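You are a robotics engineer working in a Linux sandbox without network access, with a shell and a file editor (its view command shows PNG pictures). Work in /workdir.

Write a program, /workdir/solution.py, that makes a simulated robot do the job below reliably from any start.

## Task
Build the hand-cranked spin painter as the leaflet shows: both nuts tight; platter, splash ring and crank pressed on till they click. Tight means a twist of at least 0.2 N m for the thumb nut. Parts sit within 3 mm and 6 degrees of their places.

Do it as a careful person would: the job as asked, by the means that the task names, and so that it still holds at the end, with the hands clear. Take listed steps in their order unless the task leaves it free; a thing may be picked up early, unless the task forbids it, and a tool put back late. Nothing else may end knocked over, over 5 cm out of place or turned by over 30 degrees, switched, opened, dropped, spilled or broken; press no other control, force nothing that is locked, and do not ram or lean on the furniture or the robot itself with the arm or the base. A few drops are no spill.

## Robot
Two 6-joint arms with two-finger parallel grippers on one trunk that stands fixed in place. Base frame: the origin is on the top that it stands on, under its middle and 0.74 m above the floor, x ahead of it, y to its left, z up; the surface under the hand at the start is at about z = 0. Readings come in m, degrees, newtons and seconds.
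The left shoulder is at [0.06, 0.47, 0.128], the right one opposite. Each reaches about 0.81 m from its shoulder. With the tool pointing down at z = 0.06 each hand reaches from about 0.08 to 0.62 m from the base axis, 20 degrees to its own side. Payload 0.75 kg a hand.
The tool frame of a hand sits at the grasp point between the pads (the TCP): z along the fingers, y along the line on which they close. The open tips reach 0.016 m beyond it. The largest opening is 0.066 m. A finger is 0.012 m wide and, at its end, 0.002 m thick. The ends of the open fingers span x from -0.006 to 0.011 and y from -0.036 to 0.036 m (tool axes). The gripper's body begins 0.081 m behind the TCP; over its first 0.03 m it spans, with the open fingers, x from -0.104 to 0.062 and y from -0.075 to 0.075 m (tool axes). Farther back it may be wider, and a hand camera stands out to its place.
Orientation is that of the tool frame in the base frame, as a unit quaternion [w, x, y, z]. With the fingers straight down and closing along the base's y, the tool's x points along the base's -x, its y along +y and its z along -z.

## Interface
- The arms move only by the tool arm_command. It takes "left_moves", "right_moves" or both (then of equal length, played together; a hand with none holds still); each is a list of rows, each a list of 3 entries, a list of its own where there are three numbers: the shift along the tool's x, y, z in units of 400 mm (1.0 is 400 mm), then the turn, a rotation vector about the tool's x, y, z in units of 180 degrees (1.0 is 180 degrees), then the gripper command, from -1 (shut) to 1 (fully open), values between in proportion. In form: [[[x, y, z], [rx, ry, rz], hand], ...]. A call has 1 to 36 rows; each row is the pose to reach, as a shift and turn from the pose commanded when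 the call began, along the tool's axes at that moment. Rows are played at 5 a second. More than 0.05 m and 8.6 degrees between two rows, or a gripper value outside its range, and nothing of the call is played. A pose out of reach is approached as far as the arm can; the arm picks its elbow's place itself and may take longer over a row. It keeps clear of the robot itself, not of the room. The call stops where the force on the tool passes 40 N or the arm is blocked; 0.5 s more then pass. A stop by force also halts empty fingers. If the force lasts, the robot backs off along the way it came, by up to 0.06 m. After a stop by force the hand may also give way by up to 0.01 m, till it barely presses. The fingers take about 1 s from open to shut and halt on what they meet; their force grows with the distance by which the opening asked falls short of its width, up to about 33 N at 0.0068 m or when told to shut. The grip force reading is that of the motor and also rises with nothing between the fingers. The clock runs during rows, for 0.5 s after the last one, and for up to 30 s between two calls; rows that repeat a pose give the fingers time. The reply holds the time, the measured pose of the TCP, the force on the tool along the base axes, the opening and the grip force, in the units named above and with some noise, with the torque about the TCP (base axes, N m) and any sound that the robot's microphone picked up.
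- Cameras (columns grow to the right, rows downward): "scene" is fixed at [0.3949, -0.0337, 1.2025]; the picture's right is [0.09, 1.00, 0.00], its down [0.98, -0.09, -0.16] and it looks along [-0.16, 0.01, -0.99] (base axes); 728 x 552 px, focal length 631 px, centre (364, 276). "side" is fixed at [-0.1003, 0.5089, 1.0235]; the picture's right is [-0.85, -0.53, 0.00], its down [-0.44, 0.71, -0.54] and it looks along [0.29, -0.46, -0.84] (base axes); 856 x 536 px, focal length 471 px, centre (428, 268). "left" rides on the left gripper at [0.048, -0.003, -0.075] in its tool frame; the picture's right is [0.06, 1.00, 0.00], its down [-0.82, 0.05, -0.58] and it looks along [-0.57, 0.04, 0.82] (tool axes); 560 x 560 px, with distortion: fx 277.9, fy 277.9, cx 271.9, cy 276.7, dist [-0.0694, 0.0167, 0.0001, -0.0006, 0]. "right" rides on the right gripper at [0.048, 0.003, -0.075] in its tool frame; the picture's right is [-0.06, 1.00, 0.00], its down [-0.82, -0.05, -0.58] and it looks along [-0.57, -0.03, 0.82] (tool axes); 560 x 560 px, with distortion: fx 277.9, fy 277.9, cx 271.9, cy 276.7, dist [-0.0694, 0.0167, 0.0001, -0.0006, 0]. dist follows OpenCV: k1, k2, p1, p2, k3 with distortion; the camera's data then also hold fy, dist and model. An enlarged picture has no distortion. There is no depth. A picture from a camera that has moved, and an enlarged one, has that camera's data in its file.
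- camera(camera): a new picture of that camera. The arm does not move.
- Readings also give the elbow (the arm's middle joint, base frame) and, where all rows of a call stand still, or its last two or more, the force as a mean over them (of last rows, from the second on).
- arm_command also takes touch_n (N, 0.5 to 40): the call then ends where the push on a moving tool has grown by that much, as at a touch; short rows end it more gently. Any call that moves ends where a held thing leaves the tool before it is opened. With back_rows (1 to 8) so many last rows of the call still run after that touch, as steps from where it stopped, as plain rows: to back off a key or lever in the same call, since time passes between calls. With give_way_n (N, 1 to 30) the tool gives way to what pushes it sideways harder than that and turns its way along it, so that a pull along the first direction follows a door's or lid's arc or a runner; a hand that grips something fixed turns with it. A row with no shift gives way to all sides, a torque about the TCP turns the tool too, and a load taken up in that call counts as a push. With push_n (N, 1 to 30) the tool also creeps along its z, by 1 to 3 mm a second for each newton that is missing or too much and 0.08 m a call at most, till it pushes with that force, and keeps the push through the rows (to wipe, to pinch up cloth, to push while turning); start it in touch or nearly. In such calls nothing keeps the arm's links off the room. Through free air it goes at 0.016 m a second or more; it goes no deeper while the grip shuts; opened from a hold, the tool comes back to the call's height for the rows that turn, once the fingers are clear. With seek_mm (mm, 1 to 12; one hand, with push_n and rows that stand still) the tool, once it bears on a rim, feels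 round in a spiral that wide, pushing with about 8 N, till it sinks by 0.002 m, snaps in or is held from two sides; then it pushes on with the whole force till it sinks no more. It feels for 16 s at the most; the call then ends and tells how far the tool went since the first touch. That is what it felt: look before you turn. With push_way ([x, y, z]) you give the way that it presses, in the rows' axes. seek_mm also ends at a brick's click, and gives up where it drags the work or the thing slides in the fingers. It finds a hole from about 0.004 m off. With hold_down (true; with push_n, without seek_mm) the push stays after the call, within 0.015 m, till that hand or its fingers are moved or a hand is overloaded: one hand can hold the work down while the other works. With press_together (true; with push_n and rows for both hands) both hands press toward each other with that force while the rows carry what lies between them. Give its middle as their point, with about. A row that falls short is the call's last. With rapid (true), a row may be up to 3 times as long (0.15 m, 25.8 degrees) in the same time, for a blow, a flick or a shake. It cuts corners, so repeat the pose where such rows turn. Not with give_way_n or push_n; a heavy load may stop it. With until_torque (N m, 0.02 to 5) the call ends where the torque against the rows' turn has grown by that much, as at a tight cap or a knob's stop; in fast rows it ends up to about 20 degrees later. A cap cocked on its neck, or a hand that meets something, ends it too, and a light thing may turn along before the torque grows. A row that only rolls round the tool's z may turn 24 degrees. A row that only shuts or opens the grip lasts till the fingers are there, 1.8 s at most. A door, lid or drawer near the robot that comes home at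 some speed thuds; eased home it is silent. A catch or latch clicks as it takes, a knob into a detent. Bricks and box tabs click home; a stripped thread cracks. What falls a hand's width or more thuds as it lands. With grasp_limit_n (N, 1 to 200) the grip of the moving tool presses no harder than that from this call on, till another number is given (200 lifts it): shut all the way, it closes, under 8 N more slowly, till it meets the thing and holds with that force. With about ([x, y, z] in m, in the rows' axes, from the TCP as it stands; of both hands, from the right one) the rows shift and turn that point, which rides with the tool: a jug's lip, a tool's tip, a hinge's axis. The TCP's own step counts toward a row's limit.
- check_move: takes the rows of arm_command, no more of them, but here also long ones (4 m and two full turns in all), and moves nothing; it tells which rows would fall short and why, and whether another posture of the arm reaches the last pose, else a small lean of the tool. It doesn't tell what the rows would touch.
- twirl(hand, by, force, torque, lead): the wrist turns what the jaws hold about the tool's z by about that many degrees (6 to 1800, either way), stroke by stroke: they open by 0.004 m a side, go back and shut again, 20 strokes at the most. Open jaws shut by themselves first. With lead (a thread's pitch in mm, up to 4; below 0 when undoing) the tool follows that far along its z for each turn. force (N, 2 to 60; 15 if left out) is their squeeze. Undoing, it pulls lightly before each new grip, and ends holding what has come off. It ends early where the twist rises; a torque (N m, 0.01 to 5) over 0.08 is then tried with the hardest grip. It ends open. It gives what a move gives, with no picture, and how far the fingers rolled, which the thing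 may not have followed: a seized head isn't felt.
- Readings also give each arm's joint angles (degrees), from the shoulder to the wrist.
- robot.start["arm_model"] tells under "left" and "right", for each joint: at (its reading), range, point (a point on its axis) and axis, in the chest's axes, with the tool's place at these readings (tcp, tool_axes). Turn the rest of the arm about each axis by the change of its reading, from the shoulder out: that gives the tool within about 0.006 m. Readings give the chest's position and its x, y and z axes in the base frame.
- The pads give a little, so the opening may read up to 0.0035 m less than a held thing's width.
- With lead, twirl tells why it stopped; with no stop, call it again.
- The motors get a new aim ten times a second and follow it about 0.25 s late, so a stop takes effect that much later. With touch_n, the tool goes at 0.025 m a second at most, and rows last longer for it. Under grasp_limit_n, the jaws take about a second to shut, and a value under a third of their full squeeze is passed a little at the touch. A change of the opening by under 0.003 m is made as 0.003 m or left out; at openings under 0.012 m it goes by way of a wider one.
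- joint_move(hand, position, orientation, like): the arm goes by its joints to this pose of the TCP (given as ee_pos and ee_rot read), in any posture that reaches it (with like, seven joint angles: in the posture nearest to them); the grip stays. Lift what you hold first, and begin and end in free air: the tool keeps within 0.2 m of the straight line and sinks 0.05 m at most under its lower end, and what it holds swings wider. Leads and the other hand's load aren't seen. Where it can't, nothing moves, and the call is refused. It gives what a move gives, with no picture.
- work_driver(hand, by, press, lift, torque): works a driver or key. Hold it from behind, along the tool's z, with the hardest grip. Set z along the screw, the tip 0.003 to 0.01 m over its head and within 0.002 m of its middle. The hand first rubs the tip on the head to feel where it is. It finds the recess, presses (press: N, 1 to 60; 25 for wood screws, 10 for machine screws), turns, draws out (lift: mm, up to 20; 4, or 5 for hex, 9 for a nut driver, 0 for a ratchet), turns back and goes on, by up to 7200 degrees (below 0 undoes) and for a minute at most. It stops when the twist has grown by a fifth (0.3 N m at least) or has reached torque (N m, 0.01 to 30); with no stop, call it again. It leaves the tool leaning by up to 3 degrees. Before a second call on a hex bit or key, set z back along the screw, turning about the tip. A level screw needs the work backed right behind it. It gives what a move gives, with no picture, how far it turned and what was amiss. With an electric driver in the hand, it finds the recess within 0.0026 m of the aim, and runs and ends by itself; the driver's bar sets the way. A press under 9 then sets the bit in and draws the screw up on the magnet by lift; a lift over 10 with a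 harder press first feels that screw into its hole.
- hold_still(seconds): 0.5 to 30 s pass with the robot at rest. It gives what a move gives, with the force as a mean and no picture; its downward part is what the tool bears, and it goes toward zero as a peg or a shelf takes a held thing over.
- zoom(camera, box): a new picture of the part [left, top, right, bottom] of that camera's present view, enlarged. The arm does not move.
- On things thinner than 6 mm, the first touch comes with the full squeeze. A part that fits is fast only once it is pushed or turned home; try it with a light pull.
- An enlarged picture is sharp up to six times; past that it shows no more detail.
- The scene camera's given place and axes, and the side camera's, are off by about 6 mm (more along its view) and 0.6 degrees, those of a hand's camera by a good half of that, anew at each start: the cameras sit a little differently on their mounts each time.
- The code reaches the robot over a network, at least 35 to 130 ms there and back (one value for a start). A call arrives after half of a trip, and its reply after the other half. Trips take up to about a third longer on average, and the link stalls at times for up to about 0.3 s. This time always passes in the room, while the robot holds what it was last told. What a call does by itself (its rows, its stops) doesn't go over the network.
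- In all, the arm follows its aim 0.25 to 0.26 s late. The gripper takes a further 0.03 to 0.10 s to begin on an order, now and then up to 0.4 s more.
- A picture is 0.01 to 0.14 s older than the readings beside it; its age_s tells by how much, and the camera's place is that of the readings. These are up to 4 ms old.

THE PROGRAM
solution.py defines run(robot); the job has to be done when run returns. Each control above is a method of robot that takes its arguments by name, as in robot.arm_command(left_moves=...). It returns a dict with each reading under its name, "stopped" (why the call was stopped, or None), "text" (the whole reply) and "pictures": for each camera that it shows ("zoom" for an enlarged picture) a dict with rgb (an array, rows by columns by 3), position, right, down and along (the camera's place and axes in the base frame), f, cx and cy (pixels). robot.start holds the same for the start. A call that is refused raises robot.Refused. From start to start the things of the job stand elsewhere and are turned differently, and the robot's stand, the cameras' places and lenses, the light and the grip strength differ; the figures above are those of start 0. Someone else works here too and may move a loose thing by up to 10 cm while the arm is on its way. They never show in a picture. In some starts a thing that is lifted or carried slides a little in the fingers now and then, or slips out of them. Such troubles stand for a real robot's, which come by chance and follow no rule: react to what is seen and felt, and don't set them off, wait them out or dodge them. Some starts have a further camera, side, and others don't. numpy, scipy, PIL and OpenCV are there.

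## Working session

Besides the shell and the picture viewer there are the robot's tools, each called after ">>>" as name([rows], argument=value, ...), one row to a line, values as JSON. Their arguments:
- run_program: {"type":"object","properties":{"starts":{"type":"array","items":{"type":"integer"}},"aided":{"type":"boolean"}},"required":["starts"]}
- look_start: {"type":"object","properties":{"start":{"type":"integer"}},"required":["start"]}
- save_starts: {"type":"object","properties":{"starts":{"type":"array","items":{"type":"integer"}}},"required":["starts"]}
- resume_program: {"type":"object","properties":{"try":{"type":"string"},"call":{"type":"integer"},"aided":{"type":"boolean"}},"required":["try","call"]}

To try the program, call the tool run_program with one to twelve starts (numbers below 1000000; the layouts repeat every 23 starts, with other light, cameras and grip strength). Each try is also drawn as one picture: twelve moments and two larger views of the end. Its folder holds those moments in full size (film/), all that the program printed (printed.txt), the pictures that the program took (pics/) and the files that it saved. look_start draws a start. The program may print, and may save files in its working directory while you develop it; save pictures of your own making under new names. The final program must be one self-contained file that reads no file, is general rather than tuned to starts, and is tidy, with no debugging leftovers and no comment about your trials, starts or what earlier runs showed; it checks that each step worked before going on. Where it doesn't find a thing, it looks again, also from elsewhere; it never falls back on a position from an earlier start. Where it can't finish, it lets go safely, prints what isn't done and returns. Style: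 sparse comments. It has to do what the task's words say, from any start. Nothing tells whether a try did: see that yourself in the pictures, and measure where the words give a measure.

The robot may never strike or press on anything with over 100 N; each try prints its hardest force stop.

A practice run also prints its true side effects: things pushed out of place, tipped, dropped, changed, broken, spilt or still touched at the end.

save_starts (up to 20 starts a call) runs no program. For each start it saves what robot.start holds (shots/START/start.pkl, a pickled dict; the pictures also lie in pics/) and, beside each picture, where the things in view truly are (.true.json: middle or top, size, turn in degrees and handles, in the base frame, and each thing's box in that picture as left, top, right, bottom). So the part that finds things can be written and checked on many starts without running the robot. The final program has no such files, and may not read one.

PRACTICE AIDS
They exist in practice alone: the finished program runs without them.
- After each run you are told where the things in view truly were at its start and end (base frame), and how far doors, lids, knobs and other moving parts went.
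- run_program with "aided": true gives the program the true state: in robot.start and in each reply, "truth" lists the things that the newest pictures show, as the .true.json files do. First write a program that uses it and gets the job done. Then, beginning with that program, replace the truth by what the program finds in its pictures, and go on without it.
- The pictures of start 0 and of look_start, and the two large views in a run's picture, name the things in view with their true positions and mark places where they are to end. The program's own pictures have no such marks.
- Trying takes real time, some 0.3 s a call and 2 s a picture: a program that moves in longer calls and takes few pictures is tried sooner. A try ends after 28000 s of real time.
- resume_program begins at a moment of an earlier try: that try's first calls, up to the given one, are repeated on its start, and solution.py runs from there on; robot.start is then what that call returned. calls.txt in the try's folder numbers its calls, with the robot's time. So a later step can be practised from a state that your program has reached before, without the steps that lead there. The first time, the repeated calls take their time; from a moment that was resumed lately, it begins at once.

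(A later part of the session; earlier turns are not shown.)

```bash
cd /workdir/src; cat b_arm.py c_calib.py d_fit.py
```

```text
# ---------------------------------------------------------------- arms

PINCH = shift(3.5 * MM, 0, 16.5 * MM)
FINGER = [Convex([(-2, -0.5, 18), (10, -0.5, 19), (-2, 2.5, 17), (10, 2.5, 18),
                  (-23, 7, -55), (28, 7, -55), (-23, 33, -55), (28, 33, -55)]),
          box((-23, 6, -90), (34, 45, -50))]
HAND = [box((-36, -76, -150), (36, 76, -80)), box((30, -22, -90), (64, 22, -70)), Round(45, -240, -140),
        Convex([(x, y, z) for x, z in ((-105, -80), (-115, -111), (-115, -170), (64, -170), (64, -80)) for y in (-30, 30)])]
UPPER_ARM, FOREARM = box((-15, -50, 0), (60, 50, 300)), Round(38, -40, 300)


def fingers(width):
    """Both fingers, in the tool's frame."""
    one = placed(FINGER, shift(y=width / 2))
    return one + placed(one, np.diag([1.0, -1.0, 1.0, 1.0]))


def reachable(q):
    return np.isfinite(q).all()


class Arm:
    """One arm. Joint vectors are as the motors read them; poses are the true ones."""

    UPPER, FORE, HAND = np.array([0.0595, 0.0, 0.3]), 0.3, 0.1997
    OPEN = 0.066
    LOW = np.array([-170, -95, 8, -170, 15, -168]) * DEG
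    HIGH = np.array([170, 66, 170, 170, 120, 168]) * DEG
    STIFFNESS = np.array([55, 265, 240, 65, 70, 10])
    PROBES = np.r_[np.zeros((1, 6)), 1e-5 * np.eye(6)]
    CUBE = np.array(list(itertools.product(np.linspace(-1, 1, 9), repeat=3)))

    def __init__(self, robot, side):
        self.robot, self.side = robot, side
        model = robot.start["arm_model"][side]
        self.shoulder = np.round(np.add(model["point"][1], robot.start["chest position"]), 3)
        s = np.sign(model["axis"][0][2])
        self.signs = np.array([s, 1, 1, s, 1, s])
        self.error, self.sounds = np.zeros(20), []
        self.read(robot.start)
        self.aim, self.grip, self.adrift = self.q.copy(), 1.0, True
        self.slack = np.zeros(6)
        self.lens = Picture(robot.start["pictures"][side], side)
        self.mount = inv(self.chain(self.q)[-1]) @ self.lens.given

    def chain(self, q):
        """Frames of shoulder, elbow, wrist and tool."""
        q = np.asarray(q)
        shoulder = shift(*self.shoulder) @ turn(2, q[..., 0]) @ turn(1, q[..., 1])
        elbow = shoulder @ shift(*self.UPPER) @ turn(1, q[..., 2])
        wrist = elbow @ shift(z=self.FORE) @ turn(2, q[..., 3]) @ turn(1, q[..., 4])
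        return shoulder, elbow, wrist, wrist @ turn(2, q[..., 5]) @ shift(z=self.HAND)

    def solve(self, T):
        """Joints of the ideal arm for poses; not a number where there are none."""
        w = T[..., :3, 3] - self.HAND * T[..., :3, 2] - self.shoulder
        a, d = norm(self.UPPER), norm(w)
        d = np.where((d > 0.05) & (d < a + self.FORE), d, np.nan)
        bend = np.arctan2(self.UPPER[0], self.UPPER[2])
        q1 = np.arctan2(w[..., 1], w[..., 0])
        q2 = np.arccos(w[..., 2] / d) - np.arccos((a * a + d * d - self.FORE ** 2) / (2 * a * d)) - bend
        q3 = np.arccos((d * d - a * a - self.FORE ** 2) / (2 * a * self.FORE)) + bend
        R = turn(1, -q2 - q3) @ turn(2, -q1) @ T
        return np.stack([q1, q2, q3, np.arctan2(R[..., 1, 2], R[..., 0, 2]),
                         np.arccos(R[..., 2, 2].clip(-1, 1)), np.arctan2(R[..., 2, 1], -R[..., 2, 0])], -1)

    @staticmethod
    def levers(q):
        """How gravity bears on shoulder, elbow and wrist."""
        hand = np.sin(q[..., 1] + q[..., 2] + q[..., 4])
        fore = np.sin(q[..., 1] + q[..., 2]) + hand / 3
        return np.stack([0 * hand, 1.5 * np.sin(q[..., 1] + 0.2) + fore, fore, 0 * hand, hand, 0 * hand], -1)

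    def bias(self, q, error=None):
        """What the joints truly stand at beyond their readings: offsets and sag."""
        e = self.error if error is None else error
        return e[:6] + self.levers(q) * (0, e[12], e[13], 0, e[14], 0)

    def friction(self, q):
        """How far an aim must lead its joint before that moves."""
        return ((0.3, 0.33, 0.55, 0.07, 0.1, 0.2) + self.levers(q) * (0, 0.21, 0, 0, 0, 0)) * DEG

    def lead(self, q, way):
        return q + np.sign(way) * self.friction(q) - self.levers(q) * (0, 0.68, 0.73, 0, 0, 0) * DEG

    def strain(self):
        """How far each aim leads its joint now, within the joint's friction."""
        return np.clip(self.aim - self.lead(self.q, 0), -self.friction(self.q), self.friction(self.q))

    def stand(self, error=None):
        """How the arm's foot sits differently from its model."""
        e = self.error if error is None else error
        return shift(*self.shoulder) @ twist([*e[15:], 0]) @ shift(*-self.shoulder)

    def tool(self, q=None, error=None):
        q = self.q if q is None else q
        return self.stand(error) @ self.chain(q + self.bias(q, error))[-1]

    def camera(self, q=None, error=None):
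        e = self.error if error is None else error
        return self.tool(q, e) @ twist(e[6:12]) @ self.mount

    def joints(self, T):
        """Readings at which the tool truly has these poses; not a number where it cannot."""
        q = self.solve(inv(self.stand()) @ T)
        q = q - self.bias(q - self.error[:6])
        return np.where(self.allows(q)[..., None], q, np.nan)

    def allows(self, q):
        return np.all((q > self.LOW) & (q < self.HIGH), -1)

    def shoulder_room(self, q):
        """How far the hand is from the zone round the shoulder that the robot refuses to enter."""
        knuckles = apply(self.chain(q)[-1], [(0, -0.04, -0.11), (0, 0.04, -0.11)]) - (*self.shoulder[:2], 0.105)
        return norm(knuckles.clip((-1, -1, 0))).min() - 0.146

    def read(self, reply):
        self.reply = reply
        w, x, y, z = reply[self.side + "_ee_rot"]
        T = frame(Rotation.from_quat([x, y, z, w]).as_matrix(), reply[self.side + "_ee_pos"])
        q = np.delete(reply[self.side + "_joint angles"], 2) * self.signs * DEG
        F = self.chain(q + self.PROBES)[-1]
        J = (F[1:, :3, 3] - F[0, :3, 3]).T / 1e-5
        # The place is read more finely than the angles, so it corrects them.
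        self.q = q + J.T @ np.linalg.solve(J @ J.T + 0.01 * np.eye(3), T[:3, 3] - F[0, :3, 3])
        self.width = reply[self.side + "_grip_width"]
        self.force = np.array(reply.get(self.side + "_mean force", reply[self.side + "_force"]))
        self.sounds += [reply["heard"]] if "heard" in reply else []
        self.twist = -T[:3, 2] @ reply[self.side + "_ft_torque"]
        return reply

    def play(self, path, grip=None, **options):
        """Sends the motors' aims through these joint vectors, one a row."""
        if not reachable(path):
            raise Failed("a pose is out of reach")
        self.grip = self.grip if grip is None else grip
        aim, q = self.aim, self.q
        for k in range(0, len(path), 36):
            rows = [[(D[:3, 3] / 0.4).tolist(), (rotvec(D) / np.pi).tolist(), float(self.grip)]
                    for D in inv(self.chain(self.aim)[-1]) @ self.chain(path[k:k + 36])[-1]]
            reply = self.read(self.robot.arm_command(**{self.side + "_moves": rows}, **options))
            self.aim = np.array(path[k:k + 36][-1])
            short = "out of reach" in reply["text"]
            if reply["stopped"] or short:
                self.aim, self.adrift = self.q.copy(), True
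                if short:
                    raise Failed("the arm fell short of a pose")
                if "left the tool" in reply["text"]:
                    raise Failed("the part slipped out of the fingers")
                break
        band, moved = self.friction(self.q), self.q - q
        expected = np.where(abs(moved) > 0.15 * DEG, np.sign(moved) * band,
                            np.clip(self.slack + self.aim - aim - moved, -band, band))
        self.slack = (expected + self.strain()) / 2
        return reply

    def rows(self, waypoints, last, step=0.035, angle=7.5 * DEG):
        """Joint vectors from `last` through the waypoints, a row apart."""
        if not reachable(waypoints):
            raise Failed("a pose is out of reach")
        path = []
        for q in waypoints:
            F = self.chain(np.linspace(last, q, 9))[-1]
            metres = 8 * norm(np.diff(F[:, :3, 3], axis=0)).max()
            turned = 8 * max(norm(rotvec(inv(a) @ b)) for a, b in zip(F, F[1:]))
            n = int(np.ceil(max(metres / step, turned / angle, 1e-6)))
            path += list(np.linspace(last, q, n + 1)[1:])
            last = q
        return path

    def anchor(self):
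        """Makes the aim known again after a call was cut short."""
        if self.adrift:
            self.aim, self.adrift = self.lead(self.q, 0), False
            T = self.chain(self.aim)[-1]
            self.read(self.robot.joint_move(hand=self.side, position=T[:3, 3].tolist(),
                                            orientation=np.roll(Rotation.from_matrix(T[:3, :3]).as_quat(), 1).tolist()))
            self.slack = self.strain()

    def travel(self, waypoints, grip=None):
        self.anchor()
        aims, way = [], np.zeros(6)
        for last, q in zip([self.q, *waypoints], waypoints):
            way = np.where(abs(q - last) > 0.05 * DEG, q - last, way)
            aims.append(self.lead(q, way))
        reply = self.play(self.rows(aims, self.aim), grip)
        self.slack = self.strain()
        return reply

    def rates(self, at):
        """How a frame on the tool moves with the joints, and the joints with a pure shift of the aim."""
        true, ideal = (np.array([difference(T, F[0]) for T in F[1:]]).T / 1e-5
                       for F in (self.tool(self.q + self.PROBES) @ at, self.chain(self.q + self.PROBES)[-1]))
        return true, np.linalg.inv(ideal)[:, :3]

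    def shifted(self, shifts):
        """Aims that keep the present one's orientation, which the robot follows only in coarse steps."""
        return self.solve(np.array([shift(*d) for d in shifts]) @ self.chain(self.aim)[-1])

    def glide(self, goal, at):
        """Brings a frame that rides with the tool to a point, allowing for the slack of each joint."""
        J, per_shift = self.rates(at)
        best = wanted = goal - (self.tool() @ at)[:3, 3]
        band = self.friction(self.q)
        for span in (9 * MM, 2 * MM, 0.5 * MM):
            shifts = best + span * self.CUBE
            pull = self.slack + shifts @ per_shift.T
            misses = (pull - pull.clip(-band, band)) @ J[:3].T - wanted
            best = shifts[(norm(misses * (1, 1, 0.4)) ** 2 + (shifts - wanted) ** 2 @ (0.008, 0.008, 0.001)).argmin()]
        self.play(self.shifted(np.linspace(0, best, 2 + int(norm(best) / 0.012))[1:]))

    def relax(self):
        """Stops pushing on whatever the tool has met."""
        self.anchor()
        self.play(np.linspace(self.aim, self.lead(self.q, 0), 5)[1:])

    def roll(self, to, step, **options):
        """Turns the last joint alone, by a step a row."""
        rows = 2 + int(abs(to - self.aim[5]) / step)
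        return self.play(np.linspace(self.aim, [*self.aim[:5], to], rows)[1:], **options)

    def give(self, at, force):
        """How far the joints yield when a frame on the tool pushes with this force."""
        return self.rates(at)[0][:3].T @ force / self.STIFFNESS

    def bear(self, q, at, force):
        """Aims at which the joints stand at q while a frame on the tool pushes with this force."""
        give = self.give(at, force)
        return self.lead(q, np.where(abs(give) > 0.1 * DEG, give, 0)) + give

    def outward(self, point):
        return unit((point - self.shoulder) * (1, 1, 0))

    def opening(self, width):
        return float(np.clip(2 * width / self.OPEN - 1, -1, 1))

    def solids(self):
        shoulder, elbow, _, tool = self.stand() @ np.array(self.chain(self.q + self.bias(self.q)))
        return [UPPER_ARM.moved(shoulder), FOREARM.moved(elbow), *placed(HAND + fingers(self.width), tool)]

    def look(self, box=None):
        if box is None:
            data = self.robot.camera(camera=self.side)["pictures"][self.side]
        else:
            data = self.robot.zoom(camera=self.side, box=[int(b) for b in box])["pictures"]["zoom"]
        picture = Picture(data, self.side)
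        picture.joints = self.solve(picture.given @ inv(self.mount))
        picture.masks = placed(fingers(self.width), inv(twist(self.error[6:12]) @ self.mount))
        picture.T = self.camera(picture.joints)
        return picture


# ---------------------------------------------------------------- calibration

def landmarks(picture):
    """Marks on the table top, found in a view straightened onto it."""
    reach = 1.6 * picture.eye[2] if picture.joints is not None else 3.0
    border = picture.ground(np.array(list(itertools.product((0, 0.5, 1), repeat=2))) * picture.size)
    low = np.maximum(np.maximum(border.min(0), picture.eye - reach)[:2], (-0.15, -0.7))
    high = np.minimum(np.minimum(border.max(0), picture.eye + reach)[:2], (0.7, 0.7))
    if np.any(high - low < 0.03):
        return None
    cell = max(0.7 * MM, np.sqrt(np.prod(high - low)) / 600)
    grid = np.stack(np.meshgrid(*map(np.arange, low, high, (cell, cell)), [0.0], indexing="ij"), -1)[:, :, 0]
    uv = picture.project(grid)
    image = cv2.GaussianBlur(sample(picture.rgb, uv), (0, 0), 1.0).astype(np.float32) + 8
    usable = picture.inside(uv) & (image.max(2) > 75) & (norm((grid - picture.eye)[..., :2]) < reach)
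    if usable.sum() < 1000:
        return None
    hue = np.diff(np.log(image), axis=2)
    grey = np.clip(250 * norm((hue - np.median(hue[usable], 0)) * (1.5, 1)), 0, 255).astype(np.uint8)
    mask = cv2.erode(usable.astype(np.uint8), np.ones((11, 11)))
    keys, looks = cv2.SIFT_create(700, contrastThreshold=0.015, enable_precise_upscale=True).detectAndCompute(grey, mask)
    if len(keys) < 10:
        return None
    places = low + cell * np.array([k.pt[::-1] for k in keys])
    return places, looks, picture.rays(picture.project(np.c_[places, np.zeros(len(places))]))


def shared_marks(a, b):
    pairs = np.array([(m.queryIdx, m.trainIdx) for m, n in cv2.BFMatcher().knnMatch(a[1], b[1], k=2)
                      if m.distance < 0.8 * n.distance], int).reshape(-1, 2)
    pairs = pairs[norm(a[0][pairs[:, 0]] - b[0][pairs[:, 1]]) < 0.08]
    if len(pairs) < 10:
        return None
    H, good = cv2.findHomography(a[0][pairs[:, 0]] / MM, b[0][pairs[:, 1]] / MM, cv2.RANSAC, 0.8)
    if H is None or good.sum() < 10:
        return None
    pairs = pairs[good.ravel() > 0]
    pairs = pairs[::1 + len(pairs) // 40]
    return a[2][pairs[:, 0]], b[2][pairs[:, 1]]


class Calibration:
    """Joint offsets and camera poses that make all views of the table agree."""

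    ARM = np.r_[[3 * DEG] * 6, [3 * MM] * 3, [0.4 * DEG] * 3, [0.1 * DEG] * 3, 7 * MM, 7 * MM, 3 * MM, [0.5 * DEG] * 2]
    FIXED = np.r_[[6 * MM] * 3, [0.6 * DEG] * 3]

    def __init__(self, arms, fixed):
        self.arms = arms
        self.spread = np.concatenate([self.ARM] * len(arms) + [self.FIXED] * len(fixed))
        ends = np.cumsum([0] + [len(self.ARM)] * len(arms) + [len(self.FIXED)] * len(fixed))
        self.slots = dict(zip([*arms, *fixed], map(slice, ends, ends[1:])))
        self.values = np.zeros(len(self.spread))
        self.views, self.links = [], []

    def pose(self, picture, values=None):
        own = (self.values if values is None else values)[self.slots[picture.source]]
        if picture.source in self.arms:
            return self.arms[picture.source].camera(picture.joints, own)
        return picture.given @ twist(own)

    def add(self, picture):
        marks = landmarks(picture)
        if marks is None:
            return
        for k, (other, theirs) in enumerate(self.views):
            if picture.source in self.arms or other.source != picture.source:
                shared = shared_marks(marks, theirs)
                if shared:
                    self.links.append((len(self.views), k, *shared))
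        self.views.append((picture, marks))

    def gaps(self, values):
        poses = [self.pose(picture, values) for picture, _ in self.views]
        return np.concatenate([on_plane(poses[i], a) - on_plane(poses[j], b)
                               for i, j, a, b in self.links])[:, :2].ravel() / (0.5 * MM)

    def solve(self):
        """Returns, for each arm, how many of its views agree with another one."""
        if not self.links:
            return dict.fromkeys(self.arms, 0)
        x = self.values / self.spread
        for scale in (40, 20, 10, 5, 2.5, 1.5, 1, 1, 1):
            r = self.gaps(x * self.spread)
            J = np.array([self.gaps((x + d) * self.spread) - r for d in 1e-4 * np.eye(len(x))]) / 1e-4
            weighted = J / (1 + (r / scale) ** 2)
            x -= np.linalg.solve(weighted @ J.T + np.eye(len(x)), weighted @ r + x)
        self.values = x * self.spread
        for side, arm in self.arms.items():
            arm.error = self.values[self.slots[side]]
        for picture, _ in self.views:
            picture.T = self.pose(picture)
        pieces = np.split(np.abs(self.gaps(self.values)), np.cumsum([2 * len(a) for _, _, a, _ in self.links]))
        agreed = {k for link, r in zip(self.links, pieces) if np.median(r) < 1.5 for k in link[:2]}
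        return {side: sum(self.views[k][0].source == side for k in agreed) for side in self.arms}



# ---------------------------------------------------------------- fitting shapes to pictures

def outline(solids, picture, others=()):
    """The pieces of edge that a picture shows, with their pixels and normals there."""
    pieces = np.concatenate([solid.edges(picture.eye) for solid in solids])
    pieces = pieces[in_sight(picture, pieces.mean(1), [*solids, *others, *picture.blinds])]
    ends = picture.project(pieces)
    return pieces.mean(1), unit(ends[:, 1] - ends[:, 0])[:, ::-1] * (1, -1)


def nudge(pivot, step):
    return pivot @ twist(step) @ inv(pivot)


def pixel_shifts(picture, points, pivot, spread):
    uv = picture.project(points)
    return uv, np.array([picture.project(apply(nudge(pivot, row), points)) - uv
                         for row in np.diag(1e-3 * spread)]) * 1e3


def contrast(across, along):
    return np.maximum(across - along, 0) / (across + along + 0.07 ** 2)


def search(solids, T, picture, pivot, spread, others=()):
    """Tries a grid of small moves about the pivot. Returns the best pose, and the grid's steps in pixels and as moves."""
    points, normals = outline(placed(solids, T), picture, others)
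    if len(points) < 10:
        return T, 0.0, spread
    every = 1 + len(points) // 160
    uv, shifts = pixel_shifts(picture, points[::every], pivot, spread)
    reach, cell = norm(shifts).mean(1), 1.0
    while np.prod(2 * np.floor(reach / cell) + 1) > 2500:
        cell *= 1.15
    counts = np.floor(reach / cell)
    grid = np.stack(np.meshgrid(*[np.arange(-n, n + 1) / max(n, 1) for n in counts]), -1).reshape(-1, 6)
    room = np.abs(shifts).sum(0) + 4 * cell
    low = np.maximum((uv - room).min(0), 0).astype(int)
    crop = picture.tones[low[1]:int((uv + room)[:, 1].max()), low[0]:int((uv + room)[:, 0].max())]
    if min(crop.shape[:2]) < 4 * cell:
        return T, 0.0, spread
    crop = cv2.resize(crop, None, fx=1 / cell, fy=1 / cell, interpolation=cv2.INTER_AREA)
    gx, gy = cv2.Sobel(crop, -1, 1, 0, scale=0.25), cv2.Sobel(crop, -1, 0, 1, scale=0.25)
    xx, xy, yy = (gx * gx).sum(2), (gx * gy).sum(2), (gy * gy).sum(2)
    angles = np.arange(8, dtype=np.float32)[:, None, None] * np.pi / 8
    across = (xx + yy + (xx - yy) * np.cos(2 * angles)) / 2 + xy * np.sin(2 * angles)
    maps = contrast(across, xx + yy - across) * np.minimum(0.6 + across ** 2 / (across ** 2 + 0.002), 1.4)
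    bins = np.round(np.arctan2(*normals[::every].T[::-1]) * 8 / np.pi).astype(int) % 8
    at = ((uv - low + 0.5 + np.tensordot(grid, shifts, 1)) / cell).astype(int)
    scores = maps[bins, at[..., 1].clip(0, len(xx) - 1), at[..., 0].clip(0, xx.shape[1] - 1)].mean(1)
    scores *= 1 - 0.04 * (grid ** 2).sum(1)
    return nudge(pivot, grid[scores.argmax()] * spread) @ T, cell, spread / np.maximum(counts, 1)


def nearest_edges(picture, uv, normals, window):
    """How far along each normal the likeliest edge lies, and how clear it is."""
    steps = np.arange(-window - 1, window + 1.01, 0.25)
    spots = uv[:, None] + steps[:, None] * normals[:, None]
    a, b, c = (sample(picture.tones, spots + k * normals[:, None, ::-1] * (1, -1)) for k in (-1, 0, 1))
    across = norm((a + b + c)[:, 8:] - (a + b + c)[:, :-8]) ** 2 / 9
    peak = np.pad((across[:, 1:-1] >= across[:, 2:]) & (across[:, 1:-1] >= across[:, :-2]), ((0, 0), (1, 1)))
    clear = peak * contrast(across, norm(a - c)[:, 4:-4] ** 2) * np.exp(-(steps[4:-4] / window) ** 2)
    return steps[4:-4][clear.argmax(1)], clear.max(1)


def refine(solids, T, pictures, pivot, spread, others=(), windows=(4, 3, 2, 2)):
    """Draws the shape's edges onto the pictures'. Returns the pose and the share of edges that were met."""
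    x, start = np.zeros(6), T
    for window in windows:
        rows = []
        for picture in pictures:
            points, normals = outline(placed(solids, T), picture, others)
            if len(points) >= 10:
                uv, shifts = pixel_shifts(picture, points, pivot, spread)
                rows.append(((shifts * normals).sum(2).T, *nearest_edges(picture, uv, normals, window)))
        if not rows:
            return start, 0.0
        J, gaps, clear = map(np.concatenate, zip(*rows))
        weighted = J.T * clear / (1 + (2.5 * gaps / window) ** 2) * min(1, 100 / len(gaps))
        x += np.linalg.solve(weighted @ J + 4 * np.eye(6), weighted @ gaps - 4 * x)
        T = nudge(pivot, x * spread) @ start
    return T, clear.mean()


def match(solids, T, picture, spread, pivot=None, others=()):
    """Finds a shape within `spread` (three shifts, three turns about the pivot) of a pose."""
    spread = steps = np.array(spread, float)
    fits = []
    for stage in range(5):
        at = shift(*T[:3, 3]) if pivot is None else pivot
        T, cell, steps = search(solids, T, picture, at, np.minimum(steps * (2 if stage == 1 else 1), spread), others)
        if stage:
            fits.append(refine(solids, T, [picture], at, spread, others))
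            if cell < 3 or fits[-1][1] > 0.72:
                break
    return max(fits, key=lambda fit: fit[1])
```

```bash
cd /workdir/src; cat e_kinds.py f_find.py
```

```text
# ---------------------------------------------------------------- the kit

SMALL, MEDIUM, LARGE, POST = -58.8, -13.5, 66.8, 145.0
ON_FACE, ON_RIM, ON_HEAD = (0, 0), (90, 0), (180, 0)


def lying(height, slope=0.0, side=1):
    return shift(z=height * MM) @ turn(1, slope * DEG) @ turn(0, side * np.pi / 2)


class Kind:
    """A sort of part: z up from its underside, x along it. It looks alike every `period` degrees.

    `rests` are the poses in which it is laid out, `falls` those (tilt, spin) in which it may end on the table.
    """

    def __init__(self, name, paints, solids, period=0, rests=(), coloured=None, falls=()):
        self.name, self.paints, self.solids, self.period = name, paints.split(), solids, period * DEG
        self.coloured = solids[:coloured]
        points = hull(self.coloured)
        self.coloured_hull = points[ConvexHull(points).vertices]
        self.rests = list(rests) or [np.eye(4)]
        self.hull = hull(solids)
        self.height, self.radius = self.hull[:, 2].max(), norm(self.hull[:, :2]).max()
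        self.falls = [self.toppled(*fall) for fall in falls]
        self.surface = np.concatenate([solid.surface() for solid in solids])
        self.middle = self.surface.mean(0)

    def toppled(self, tilt, spin):
        T = turn(1, tilt * DEG) @ turn(2, spin * DEG)
        return shift(z=-apply(T, self.hull)[:, 2].min()) @ T

    def perched(self, T):
        """Whether a part at this pose must be lying on something other than the table or its own rest."""
        return not any(abs(T[2, 3] - rest[2, 3]) < 4 * MM and abs(tilt_of(T) - tilt_of(rest)) < 6 * DEG
                       for rest in self.rests + self.falls)


def gear(count, *steps):
    heights = [10] + [top for _, top in steps]
    return [Round(1.25 * count + 2.3, 0, 10, count=count)] + [
        Round(radius, low, top, bevel=1) for (radius, top), low in zip(steps, heights)]


BASE = Kind("base", "brown", [Block((-165, -62.3, 0), (165, 62.3, 16.5))]
            + [Round(3, 18, 47, bevel=1, x=x) for x in (SMALL, MEDIUM, LARGE)]
            + [Round(4, 18, 76, bevel=1, x=x) for x in (-POST, POST)], 360, coloured=1)
COLLAR = Kind("axle collar", "white", [Round(10, 0, 8, bore=3.35)], falls=[ON_RIM])
SMALL_GEAR = Kind("small gear", "blue", gear(12, (9.95, 26), (5.9, 50), (4, 60)), 30, falls=[(105, 0)])
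MEDIUM_GEAR = Kind("medium gear", "red", gear(24, (10, 26)), 15)
LARGE_GEAR = Kind("large gear", "yellow", gear(40, (12, 26), (7, 40), (4, 52)), 9)
SPACER = Kind("long spacer", "black", [Round(11, 0, 35, bore=4.45)], falls=[ON_RIM])
BRIDGE = Kind("bridge plate", "white", [Block((-163, -24, 0), (163, 24, 8), [(-POST, 4.7), (POST, 4.7), (LARGE, 7.7)]),
                                        Round(12, 8, 17, bore=6.6, x=SMALL)], 360, [shift(z=12 * MM), np.eye(4)], 1)
WASHER = Kind("washer", "white", [Round(12, 0, 2, bore=4.35)], 0, [shift(z=13 * MM)], falls=[ON_FACE])
NUT = Kind("thumb nut", "brass bronze", [
    Round(13.1, 4.3, 13.3).showing((polygon(13, 12, 15), 4.3), (polygon(13, 12, 15), 13.3), (circle(4.3), 13.3)),
    Round(8, 0, 4.3).showing((circle(8), 0.3), (circle(4.3), 0.3))], 30, coloured=1, falls=[ON_RIM, ON_HEAD])
TUB = Kind("splash tub", "pink", [Round(62, 0, 56, bore=58.85), Round(58.85, 0, 4, bore=15), Round(15.7, 4, 11, bore=12.55)])
PLATTER = Kind("platter", "black sheen", [
    Round(39.4, 12, 14.8).showing((polygon(39.4, 20), 14.5), (polygon(38.4, 20), 15.8)),
    Block((-16.4, -16.4, 15.8), (16.4, 16.4, 25)).showing(
        (polygon(16.4, 4, 45), 15.8), (polygon(16.4, 4, 45), 25), (polygon(15.3, 4, 45), 26.7)),
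    Round(8, 0, 12)], 90, coloured=2, falls=[(21, spin) for spin in (0, 22, 45, 68)])
CANVAS = Kind("small blank canvas", "cream", [Block((-24.9, -24.9, 0), (24.9, 24.9, 17.4))], 90)
RING = Kind("splash ring", "white", [
    Round(66.1, 0, 9.2, bore=46.2).showing((circle(66.1), 9.2), (circle(46.2), 6.2)),
    Round(49.4, 9.2, 22.4, bore=46.2).showing((circle(49.4), 22.4), (circle(46.2), 22.4))])
CRANK = Kind("crank", "green", [Round(12, 0, 14, bore=4.15), Block((10, -6.3, 0), (45.8, 6.3, 7)),
                                Round(8, 7, 33.4, bevel=1.8, x=38)], 360,
             [lying(12, 6), lying(12, 6, -1), np.eye(4)], 2)
WASHER_REST = Kind("washer rest", "brown", [Block((-45, -16, 0), (45, 16, 5))]
                   + [Block((x - 5, -16, 5), (x + 5, 16, 13)) for x in (-26, 26)], 180)
BRIDGE_REST = Kind("bridge rest", "brown", [Block((-94, -8, 0), (94, 8, 4))]
                   + [Block((x - 6, -22, 0), (x + 6, 22, 12)) for x in (-100, 100)], 180)
LEAFLET = placed([Block((0, -210, 0), (0.5, 210, 305))], turn(1, 30 * DEG))


class Grip:
    """Where the fingertips pinch a part (mm), and the part's width there.

    With a roll they come from its side. With `squares`, closing them turns the part's faces onto the pads.
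    """

    def __init__(self, width, z, x=0.0, y=0.0, yaws=(0, 180), force=200, rolls=(0,), pitch=60, squares=False):
        self.width, self.force, self.opening = width * MM, force, min((width + 12) * MM, Arm.OPEN)
        self.height, self.squares = z * MM, squares
        self.tools = [shift(x * MM, y * MM, z * MM) @ turn(0, roll * DEG) @ turn(2, yaw * DEG)
                      @ tool_pose((4 * MM * np.sin(lean), 0, 5 * MM * abs(np.sin(lean))), 0, lean) @ inv(PINCH)
                      for roll in rolls for yaw in yaws for lean in np.arange(-pitch, pitch + 1, 10) * DEG]

    def fits(self, width):
        return max(self.width - 4.5 * MM, 0.8 * MM) < width < self.width + 3 * MM


def sideways(width, z, x=0.0, up=1):
    """A grip across a round part that lies on its side."""
    return Grip(width, z, x=x, y=-4 * up, yaws=[90, -90], rolls=[-90 * up], pitch=20)


GRIPS = {
    COLLAR: [Grip(20, 2.8, yaws=[0]), sideways(20, 4)],
    SMALL_GEAR: [Grip(19.9, 15, yaws=[0, 15]), sideways(19.9, 20)],
    MEDIUM_GEAR: [Grip(20, 14, yaws=[0])],
    LARGE_GEAR: [Grip(24, 14, yaws=[0])],
    SPACER: [Grip(22, 20, yaws=[0]), sideways(22, 17.5)],
    BRIDGE: [Grip(48, 1.5)],
    WASHER: [Grip(24, -2.5, yaws=[0])],
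    NUT: [Grip(26, 2.5, x=-3.5, yaws=[0], pitch=0), Grip(26, 3, yaws=[0]), Grip(26, 10.5, yaws=[0], rolls=[180]),
          sideways(26, 8)],
    TUB: [Grip(31.4, 5.5, yaws=[0])],
    PLATTER: [Grip(33.4, 17.5, yaws=[0]), Grip(33.4, 17.5, yaws=[0], rolls=[-17, 17], pitch=30, squares=True)],
    CANVAS: [Grip(49.8, 5, yaws=[0], force=12)],
    RING: [Grip(3.2, 11, y=47.8)],
    CRANK: [Grip(24, 5), Grip(16, 22, x=38, yaws=[90, -90]), sideways(16, 22, 38), sideways(16, 22, 38, -1),
            *(Grip(14, 7, y=-5 * up, rolls=np.array([-90, -75, -105]) * up, pitch=40, squares=True) for up in (1, -1))],
}


class Seat:
    """A part's place on the base (mm): where it ends, at what height it meets its host, and how far off it may be then.

    `lean` is how far the hand may lean there, in degrees.
    """

    def __init__(self, kind, x, z, mouth, host=BASE, play=1.1, lean=62, yaw=0, period=None):
        self.kind, self.host, self.depth, self.play, self.lean = kind, host, (mouth - z) * MM, play * MM, lean * DEG
        self.at, self.period = flat(x * MM, 0, z * MM, yaw * DEG), period * DEG if period else kind.period


SEATS = [*(Seat(COLLAR, x, 18, 47) for x in (SMALL, MEDIUM, LARGE)),
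         Seat(SMALL_GEAR, SMALL, 26, 47), Seat(MEDIUM_GEAR, MEDIUM, 26, 47), Seat(LARGE_GEAR, LARGE, 26, 47),
         *(Seat(SPACER, x, 18, 76) for x in (-POST, POST)),
         Seat(BRIDGE, 0, 53, 77),
         *(Seat(WASHER, x, 61, 76) for x in (-POST, POST)),
         *(Seat(NUT, x, 63, 76, lean=5) for x in (-POST, POST)),
         Seat(TUB, SMALL, 61, 70, BRIDGE, play=0.65), Seat(PLATTER, SMALL, 75.7, 86, SMALL_GEAR, lean=15),
         Seat(CANVAS, SMALL, 91, 102.5, PLATTER), Seat(RING, SMALL, 111, 117, TUB, lean=15, yaw=90, period=180),
         Seat(CRANK, LARGE, 66, 78, LARGE_GEAR, lean=15)]
KIT = collections.Counter([BASE, *(seat.kind for seat in SEATS)])
STACKS = {WASHER: WASHER_REST, BRIDGE: BRIDGE_REST}
MESHES = {MEDIUM_GEAR: SMALL_GEAR, LARGE_GEAR: MEDIUM_GEAR}


# ---------------------------------------------------------------- finding parts

# Brightness, red over green and green over blue, as logarithms against the table: middle and tolerance.
PAINTS = {
    "table": ((-0.1, 0.0, 0.0), (0.7, 0.1, 0.12)),
    "white": ((0.1, -0.15, -0.26), (0.7, 0.13, 0.15)),
    "cream": ((0.1, -0.13, -0.22), (0.7, 0.13, 0.13)),
    "black": ((-1.1, -0.11, -0.2), (0.85, 0.14, 0.17)),
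    "sheen": ((-0.6, -0.14, -0.25), (1.1, 0.14, 0.18)),
    "brown": ((-0.65, 0.05, -0.13), (0.55, 0.13, 0.13)),
    "brass": ((-0.2, 0.03, 0.5), (0.9, 0.3, 0.36)),
    "bronze": ((-1.2, 0.12, 0.5), (0.6, 0.25, 0.35)),
    "yellow": ((-0.25, 0.0, 0.95), (0.8, 0.22, 0.5)),
    "red": ((-0.55, 0.72, -0.25), (0.8, 0.35, 0.25)),
    "blue": ((-0.75, -0.47, -0.57), (0.9, 0.28, 0.28)),
    "pink": ((-0.2, 0.33, -0.42), (0.8, 0.27, 0.22)),
    "green": ((-0.6, -0.42, 0.15), (0.9, 0.28, 0.28)),
}
WORK_AREA = np.array([[-0.14, -0.76], [0.74, 0.62]])


def table_tone(picture):
    spots = np.mgrid[0:0.5:0.01, -0.5:0.5:0.01, 0:1].reshape(3, -1).T
    tones = sample(picture.tones, picture.project(spots[in_sight(picture, spots, picture.blinds)]))
    return np.median(tones[(tones[:, 0] - tones[:, 2] > 0.15) & (tones[:, 1] > np.log(80))], 0)


def painted(picture, paint, points=None):
    """Where a picture has a paint's colour: at these points, or as a mask."""
    tones = picture.tones if points is None else sample(picture.tones, picture.project(points))
    middle, tolerance = np.float32(PAINTS[paint])
    mix = np.float32([[1 / 3, 1, 0], [1 / 3, -1, 1], [1 / 3, 0, -1]])
    return ((((tones - picture.table) @ mix - middle) / tolerance) ** 2).sum(-1) < 1


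def colour_share(kind, T, picture, others=()):
    points = np.concatenate([apply(T @ solid.at, solid.core) for solid in kind.coloured])
    seen = in_sight(picture, points, [*others, *picture.blinds, *placed(kind.solids[len(kind.coloured):], T) * (kind is CRANK)])
    return np.any([painted(picture, paint, points[seen]) for paint in kind.paints], 0).mean() if seen.sum() > 3 else 0.0


def patches(mask, least):
    contours, nesting = cv2.findContours(mask.astype(np.uint8), cv2.RETR_CCOMP, cv2.CHAIN_APPROX_SIMPLE)
    return [c for k, c in enumerate(contours) if nesting[0, k, 3] < 0 and cv2.contourArea(c) > least]


def blobs(picture, paint):
    """Outlines of the patches of a paint, and of the lumps into which they part at their necks."""
    mask = cv2.morphologyEx(painted(picture, paint).astype(np.uint8), cv2.MORPH_OPEN, np.ones((2, 2), np.uint8))
    wholes = patches(mask, 30)
    depth = cv2.distanceTransform(cv2.fillPoly(mask, wholes, 1), cv2.DIST_L2, 5)
    found = [cv2.convexHull(c).astype(np.float32) for c in wholes]
    for neck in (2, 4, 8, 14, 24, 40):
        lumps = patches(depth > neck, neck)
        for whole in wholes:
            own = [c for c in lumps if cv2.pointPolygonTest(whole, c[0, 0].tolist(), False) >= 0]
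            if len(own) > 1:
                found += [cv2.convexHull(np.float32(c + circle(neck, 12)).reshape(-1, 2)) for c in own]
        wholes = lumps
    return found


def centroid(polygon):
    m = cv2.moments(polygon)
    return np.array([m["m10"], m["m01"]]) / max(m["m00"], 1e-9)


def guesses(kind, rests, blob, picture, count=6):
    """Poses in which a part would look about like this patch of colour."""
    area, middle = cv2.contourArea(blob), centroid(blob)
    found = []
    for rest in rests:
        points = apply(rest, kind.coloured_hull)
        height = points[:, 2].mean()
        spot = picture.ground(middle, height)[0] * (1, 1, 0)
        if np.any(spot[:2] < WORK_AREA[0]) or np.any(spot[:2] > WORK_AREA[1]):
            continue
        span = kind.period if abs(rest[2, 2]) > 0.97 else 2 * np.pi
        trials = []
        for yaw in np.arange(0, span, 7.5 * DEG) if span > np.pi / 4 else [0.0]:
            T = shift(*spot) @ turn(2, yaw) @ shift(*-points.mean(0)[:2])
            shape = cv2.convexHull(picture.project(apply(T, points)).astype(np.float32))
            own, off = cv2.contourArea(shape), middle - centroid(shape)
            if not 0.15 < area / (own + 1) < 4:
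                break
            both = cv2.intersectConvexConvex(shape + np.float32(off), blob)[0]
            T[:2, 3] += (spot - picture.ground(middle - off, height)[0])[:2]
            trials.append((both / (own + area - both), T @ rest))
        found += [trial for k, trial in enumerate(trials)
                  if trial[0] >= max(0.45, trials[k - 1][0], trials[(k + 1) % len(trials)][0])]
    found.sort(key=lambda trial: -trial[0])
    return [T for share, T in found[:count] if share > found[0][0] - 0.15]


def upright(T):
    return T[2, 2] > 0.97


def judge(kind, T, picture, reach, others=(), depth=0.0, tilt=0.0):
    """Fits a resting part near a pose. Returns the pose and how well its edges and its colour agree, from 0 to 1."""
    if kind.perched(T):
        depth, tilt = max(depth, 4 * MM * (norm(T[:3, 3] - picture.eye) < 0.3)), tilt or 10 * DEG
    level = abs(T[2, 2]) > 0.7
    swing = kind.period / 2 if level and kind.period < 2 else (10 if kind.radius > 0.1 else 16) * DEG
    tilts = np.minimum(tilt, 20 * MM / np.ptp(kind.hull, axis=0)[1::-1])
    T, edges = match(kind.solids, T, picture, [reach, reach, depth, *tilts, swing], T if level and tilt else None, others)
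    return T, edges, colour_share(kind, T, picture, others)


class Relief:
    """The upper faces of some parts, storey by storey, for working out how a dropped part would lie on them."""

    FLOORS = np.array([0, 18, 40, 61, 90]) * MM
    CEILINGS = np.array([15, 34, 57, 88, 140]) * MM
    CELL = 2.5 * MM

    def __init__(self, parts):
        self.parts = parts

    def maps(self):
        maps = np.zeros((len(self.FLOORS), 500, 700))
        for part in self.parts:
            points = apply(part.T, part.kind.surface)
            points = points[np.all([solid.distance(points + 2 * MM * UP) > 0.2 * MM for solid in part.solids], 0)]
            for heights, ceiling in zip(maps, self.CEILINGS):
                np.maximum.at(heights, self.cells(points), points[:, 2] * (points[:, 2] < ceiling))
        return maps

    def allows(self, kind, T):
        """Whether a part can lie at this pose: neither in the air nor inside something."""
        if not kind.perched(T):
            return True
        points = apply(T, kind.surface[::3])
        gaps = [solid.distance(points).min() for part in self.parts for solid in part.solids]
        return abs(min([points[:, 2].min(), *gaps])) < 5 * MM

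    def mimics(self, kind, T, eye):
        """Whether a perched part would, from the eye, just cover a known one of its colour and about its size."""
        ray = unit(apply(T, kind.middle) - eye)
        return kind.perched(T) and any(
            norm(np.cross(apply(part.T, part.kind.middle) - eye, ray)) < kind.radius for part in self.parts
            if part.kind.paints == kind.paints and part.kind.radius < 2 * kind.radius and (part.fitted or part.kind is not kind))

    def cells(self, points):
        return tuple(((points[:, :2] - WORK_AREA[0] + 0.1) / self.CELL).astype(int).clip(0, (499, 699)).T)

    def perches(self, kind, poses, eye):
        """Poses on top of other things in which a part is seen from the eye about where it is at one of these."""
        found = []
        for T, (floor, heights) in itertools.product(poses, zip(self.FLOORS, self.maps)):
            U, ray, rise = T, apply(T, kind.middle) - eye, floor - apply(T, kind.hull)[:, 2].min()
            for _ in range(5):
                U = shift(*ray * rise / ray[2]) @ U
                middle = apply(U, kind.middle)
                points = apply(U, kind.middle + (kind.surface - kind.middle) * (0.94, 0.94, 1))
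                needs = np.c_[(points - middle)[:, :2], heights[self.cells(points)] - points[:, 2]]
                planes = ConvexHull(needs, qhull_options="QJ").equations
                planes = planes[planes[:, 2] >= min(0.2, planes[:, 2].max())]
                plane = planes[(planes[:, 3] / planes[:, 2]).argmax()]
                U, rise = nudge(shift(*middle), [0, 0, 0, *0.8 * np.cross(UP, plane[:3])]) @ U, -plane[3] / plane[2]
            if kind.perched(U) and norm(rotvec(U @ inv(T))) < 50 * DEG and not any(alike(kind, U, V) for V in found):
                found.append(U)
        return found


def sightings(picture, kinds, upset, screens, relief, hints):
    """Parts that a picture shows: by their patches of colour, and by their edges alone near some hinted poses."""
    found = {paint: blobs(picture, paint) for paint in {paint for kind in kinds for paint in kind.paints}}
    for kind in kinds:
        starts = [(T, 16 * MM) for T in hints.get(kind, ())]
        for blob in itertools.chain(*map(found.get, kind.paints)):
            poses = guesses(kind, kind.rests + kind.falls * (kind in upset), blob, picture)
            poses += relief.perches(kind, poses, picture.eye) if kind in upset else []
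            starts += [(T, 4 * MM + 0.12 * kind.radius) for T in poses]
        for guess, reach in starts:
            whole = in_sight(picture, apply(guess, kind.coloured_hull), [*screens, *picture.blinds]).mean()
            sharp = 2 * kind.radius * picture.f / norm(guess[:3, 3] - picture.eye)
            if whole > 0.7 and sharp > 13:
                T, edges, colour = judge(kind, guess, picture, reach, screens if whole < 1 else ())
                score = edges * min(1.0, colour / 0.7)
                if score > 0.3 and relief.allows(kind, T) and not relief.mimics(kind, T, picture.eye):
                    yield kind, T, score * min(1.0, sharp / 30)


def tumbled(kind, T, picture):
    """Poses, of any tilt and height, that fit a patch of colour about where a picture shows a part at T."""
    spot = tuple(picture.project(apply(T, kind.middle)))
    near = [blob for paint in kind.paints for blob in blobs(picture, paint) if cv2.pointPolygonTest(blob, spot, True) > -15]
    spins = (0, 90, 180, 270) if kind.period > np.pi else (0,)
    rests = [shift(z=floor * MM) @ kind.toppled(tilt, spin)
             for tilt in range(0, 181, 15) for spin in spins for floor in range(0, 70, 9)]
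    return [U for blob in sorted(near, key=cv2.contourArea)[-3:] for U in guesses(kind, rests, blob, picture, 12)]


def rummage(kind, poses, picture, others, dice):
    """Fits a part that may lie anyhow: round after round, the best fits so far are jolted and fitted again."""
    fits = []
    for _ in range(8):
        fits += [judge(kind, T, picture, 3 * MM, others, 4 * MM, 5 * DEG) for T in poses]
        fits.sort(key=lambda fit: -fit[1] * (fit[2] > 0.2))
        if fits[0][1] > 0.65:
            break
        poses = [nudge(T @ shift(*kind.middle), jolt * (MM, MM, 2 * MM, 5 * DEG, 5 * DEG, 12 * DEG)) @ T
                 for T, _, _ in fits[:5] for jolt in dice.normal(size=(3, 6))]
    return fits[0]


def lookalikes(kind, T, picture):
    """All resting poses in which a part covers the same spot of a picture as it does at T."""
    middle = kind.hull.mean(0)
    uv = picture.project(apply(T, middle))
    for rest in kind.rests + kind.falls:
        for yaw in np.arange(0, kind.period or 1 if abs(rest[2, 2]) > 0.97 else 2 * np.pi, 24 * DEG):
            turned = apply(turn(2, yaw) @ rest, middle)
            yield flat(*picture.ground(uv, turned[2])[0] - turned, yaw) @ rest


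def alike(kind, a, b):
    turned = wrap(yaw_of(a) - yaw_of(b), kind.period) if kind.period > np.pi / 4 else 0
    return norm(a[:3, 3] - b[:3, 3]) < 7 * MM and a[:3, 2] @ b[:3, 2] > 0.97 and abs(turned) < 20 * DEG


def ranked(seen):
    """The sightings, best first, each scored together with those that agree with it."""
    scored = []
    for kind, T, score in seen:
        support = sorted((s for other, U, s in seen if other is kind and alike(kind, T, U)), reverse=True)
        scored.append((kind, T, score + 0.25 * sum(support[1:4])))
    return sorted(scored, key=lambda sighting: -sighting[2])


def find_leaflet(pictures):
    """The foot of the leaflet: the pose at which the pictures show the sheet's outline, with paper inside it."""
    sheet = apply(turn(1, 30 * DEG), np.mgrid[0:1, -0.2:0.201:0.02, 0.01:0.3:0.02].reshape(3, -1).T)

    def merit(T, picture):
        points = apply(T, sheet)
        seen = in_sight(picture, points, picture.blinds)
        paper = (painted(picture, "white", points) * 1.0 - painted(picture, "table", points)) @ seen / len(sheet)
        return refine(LEAFLET, T, [picture], T, np.array([0.01, 0.01, 0, 0, 0, DEG]))[1] * seen.mean() + 0.4 * paper

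    starts = np.mgrid[0.4:0.66:0.05, -0.3:0.25:0.06, 0:1].reshape(3, -1).T
    fits = [match(LEAFLET, shift(*start), pictures[0], [0.035, 0.04, 0, 0, 0, 4 * DEG])[0] for start in starts]
    return max(fits, key=lambda T: sum(merit(T, picture) for picture in pictures))
```

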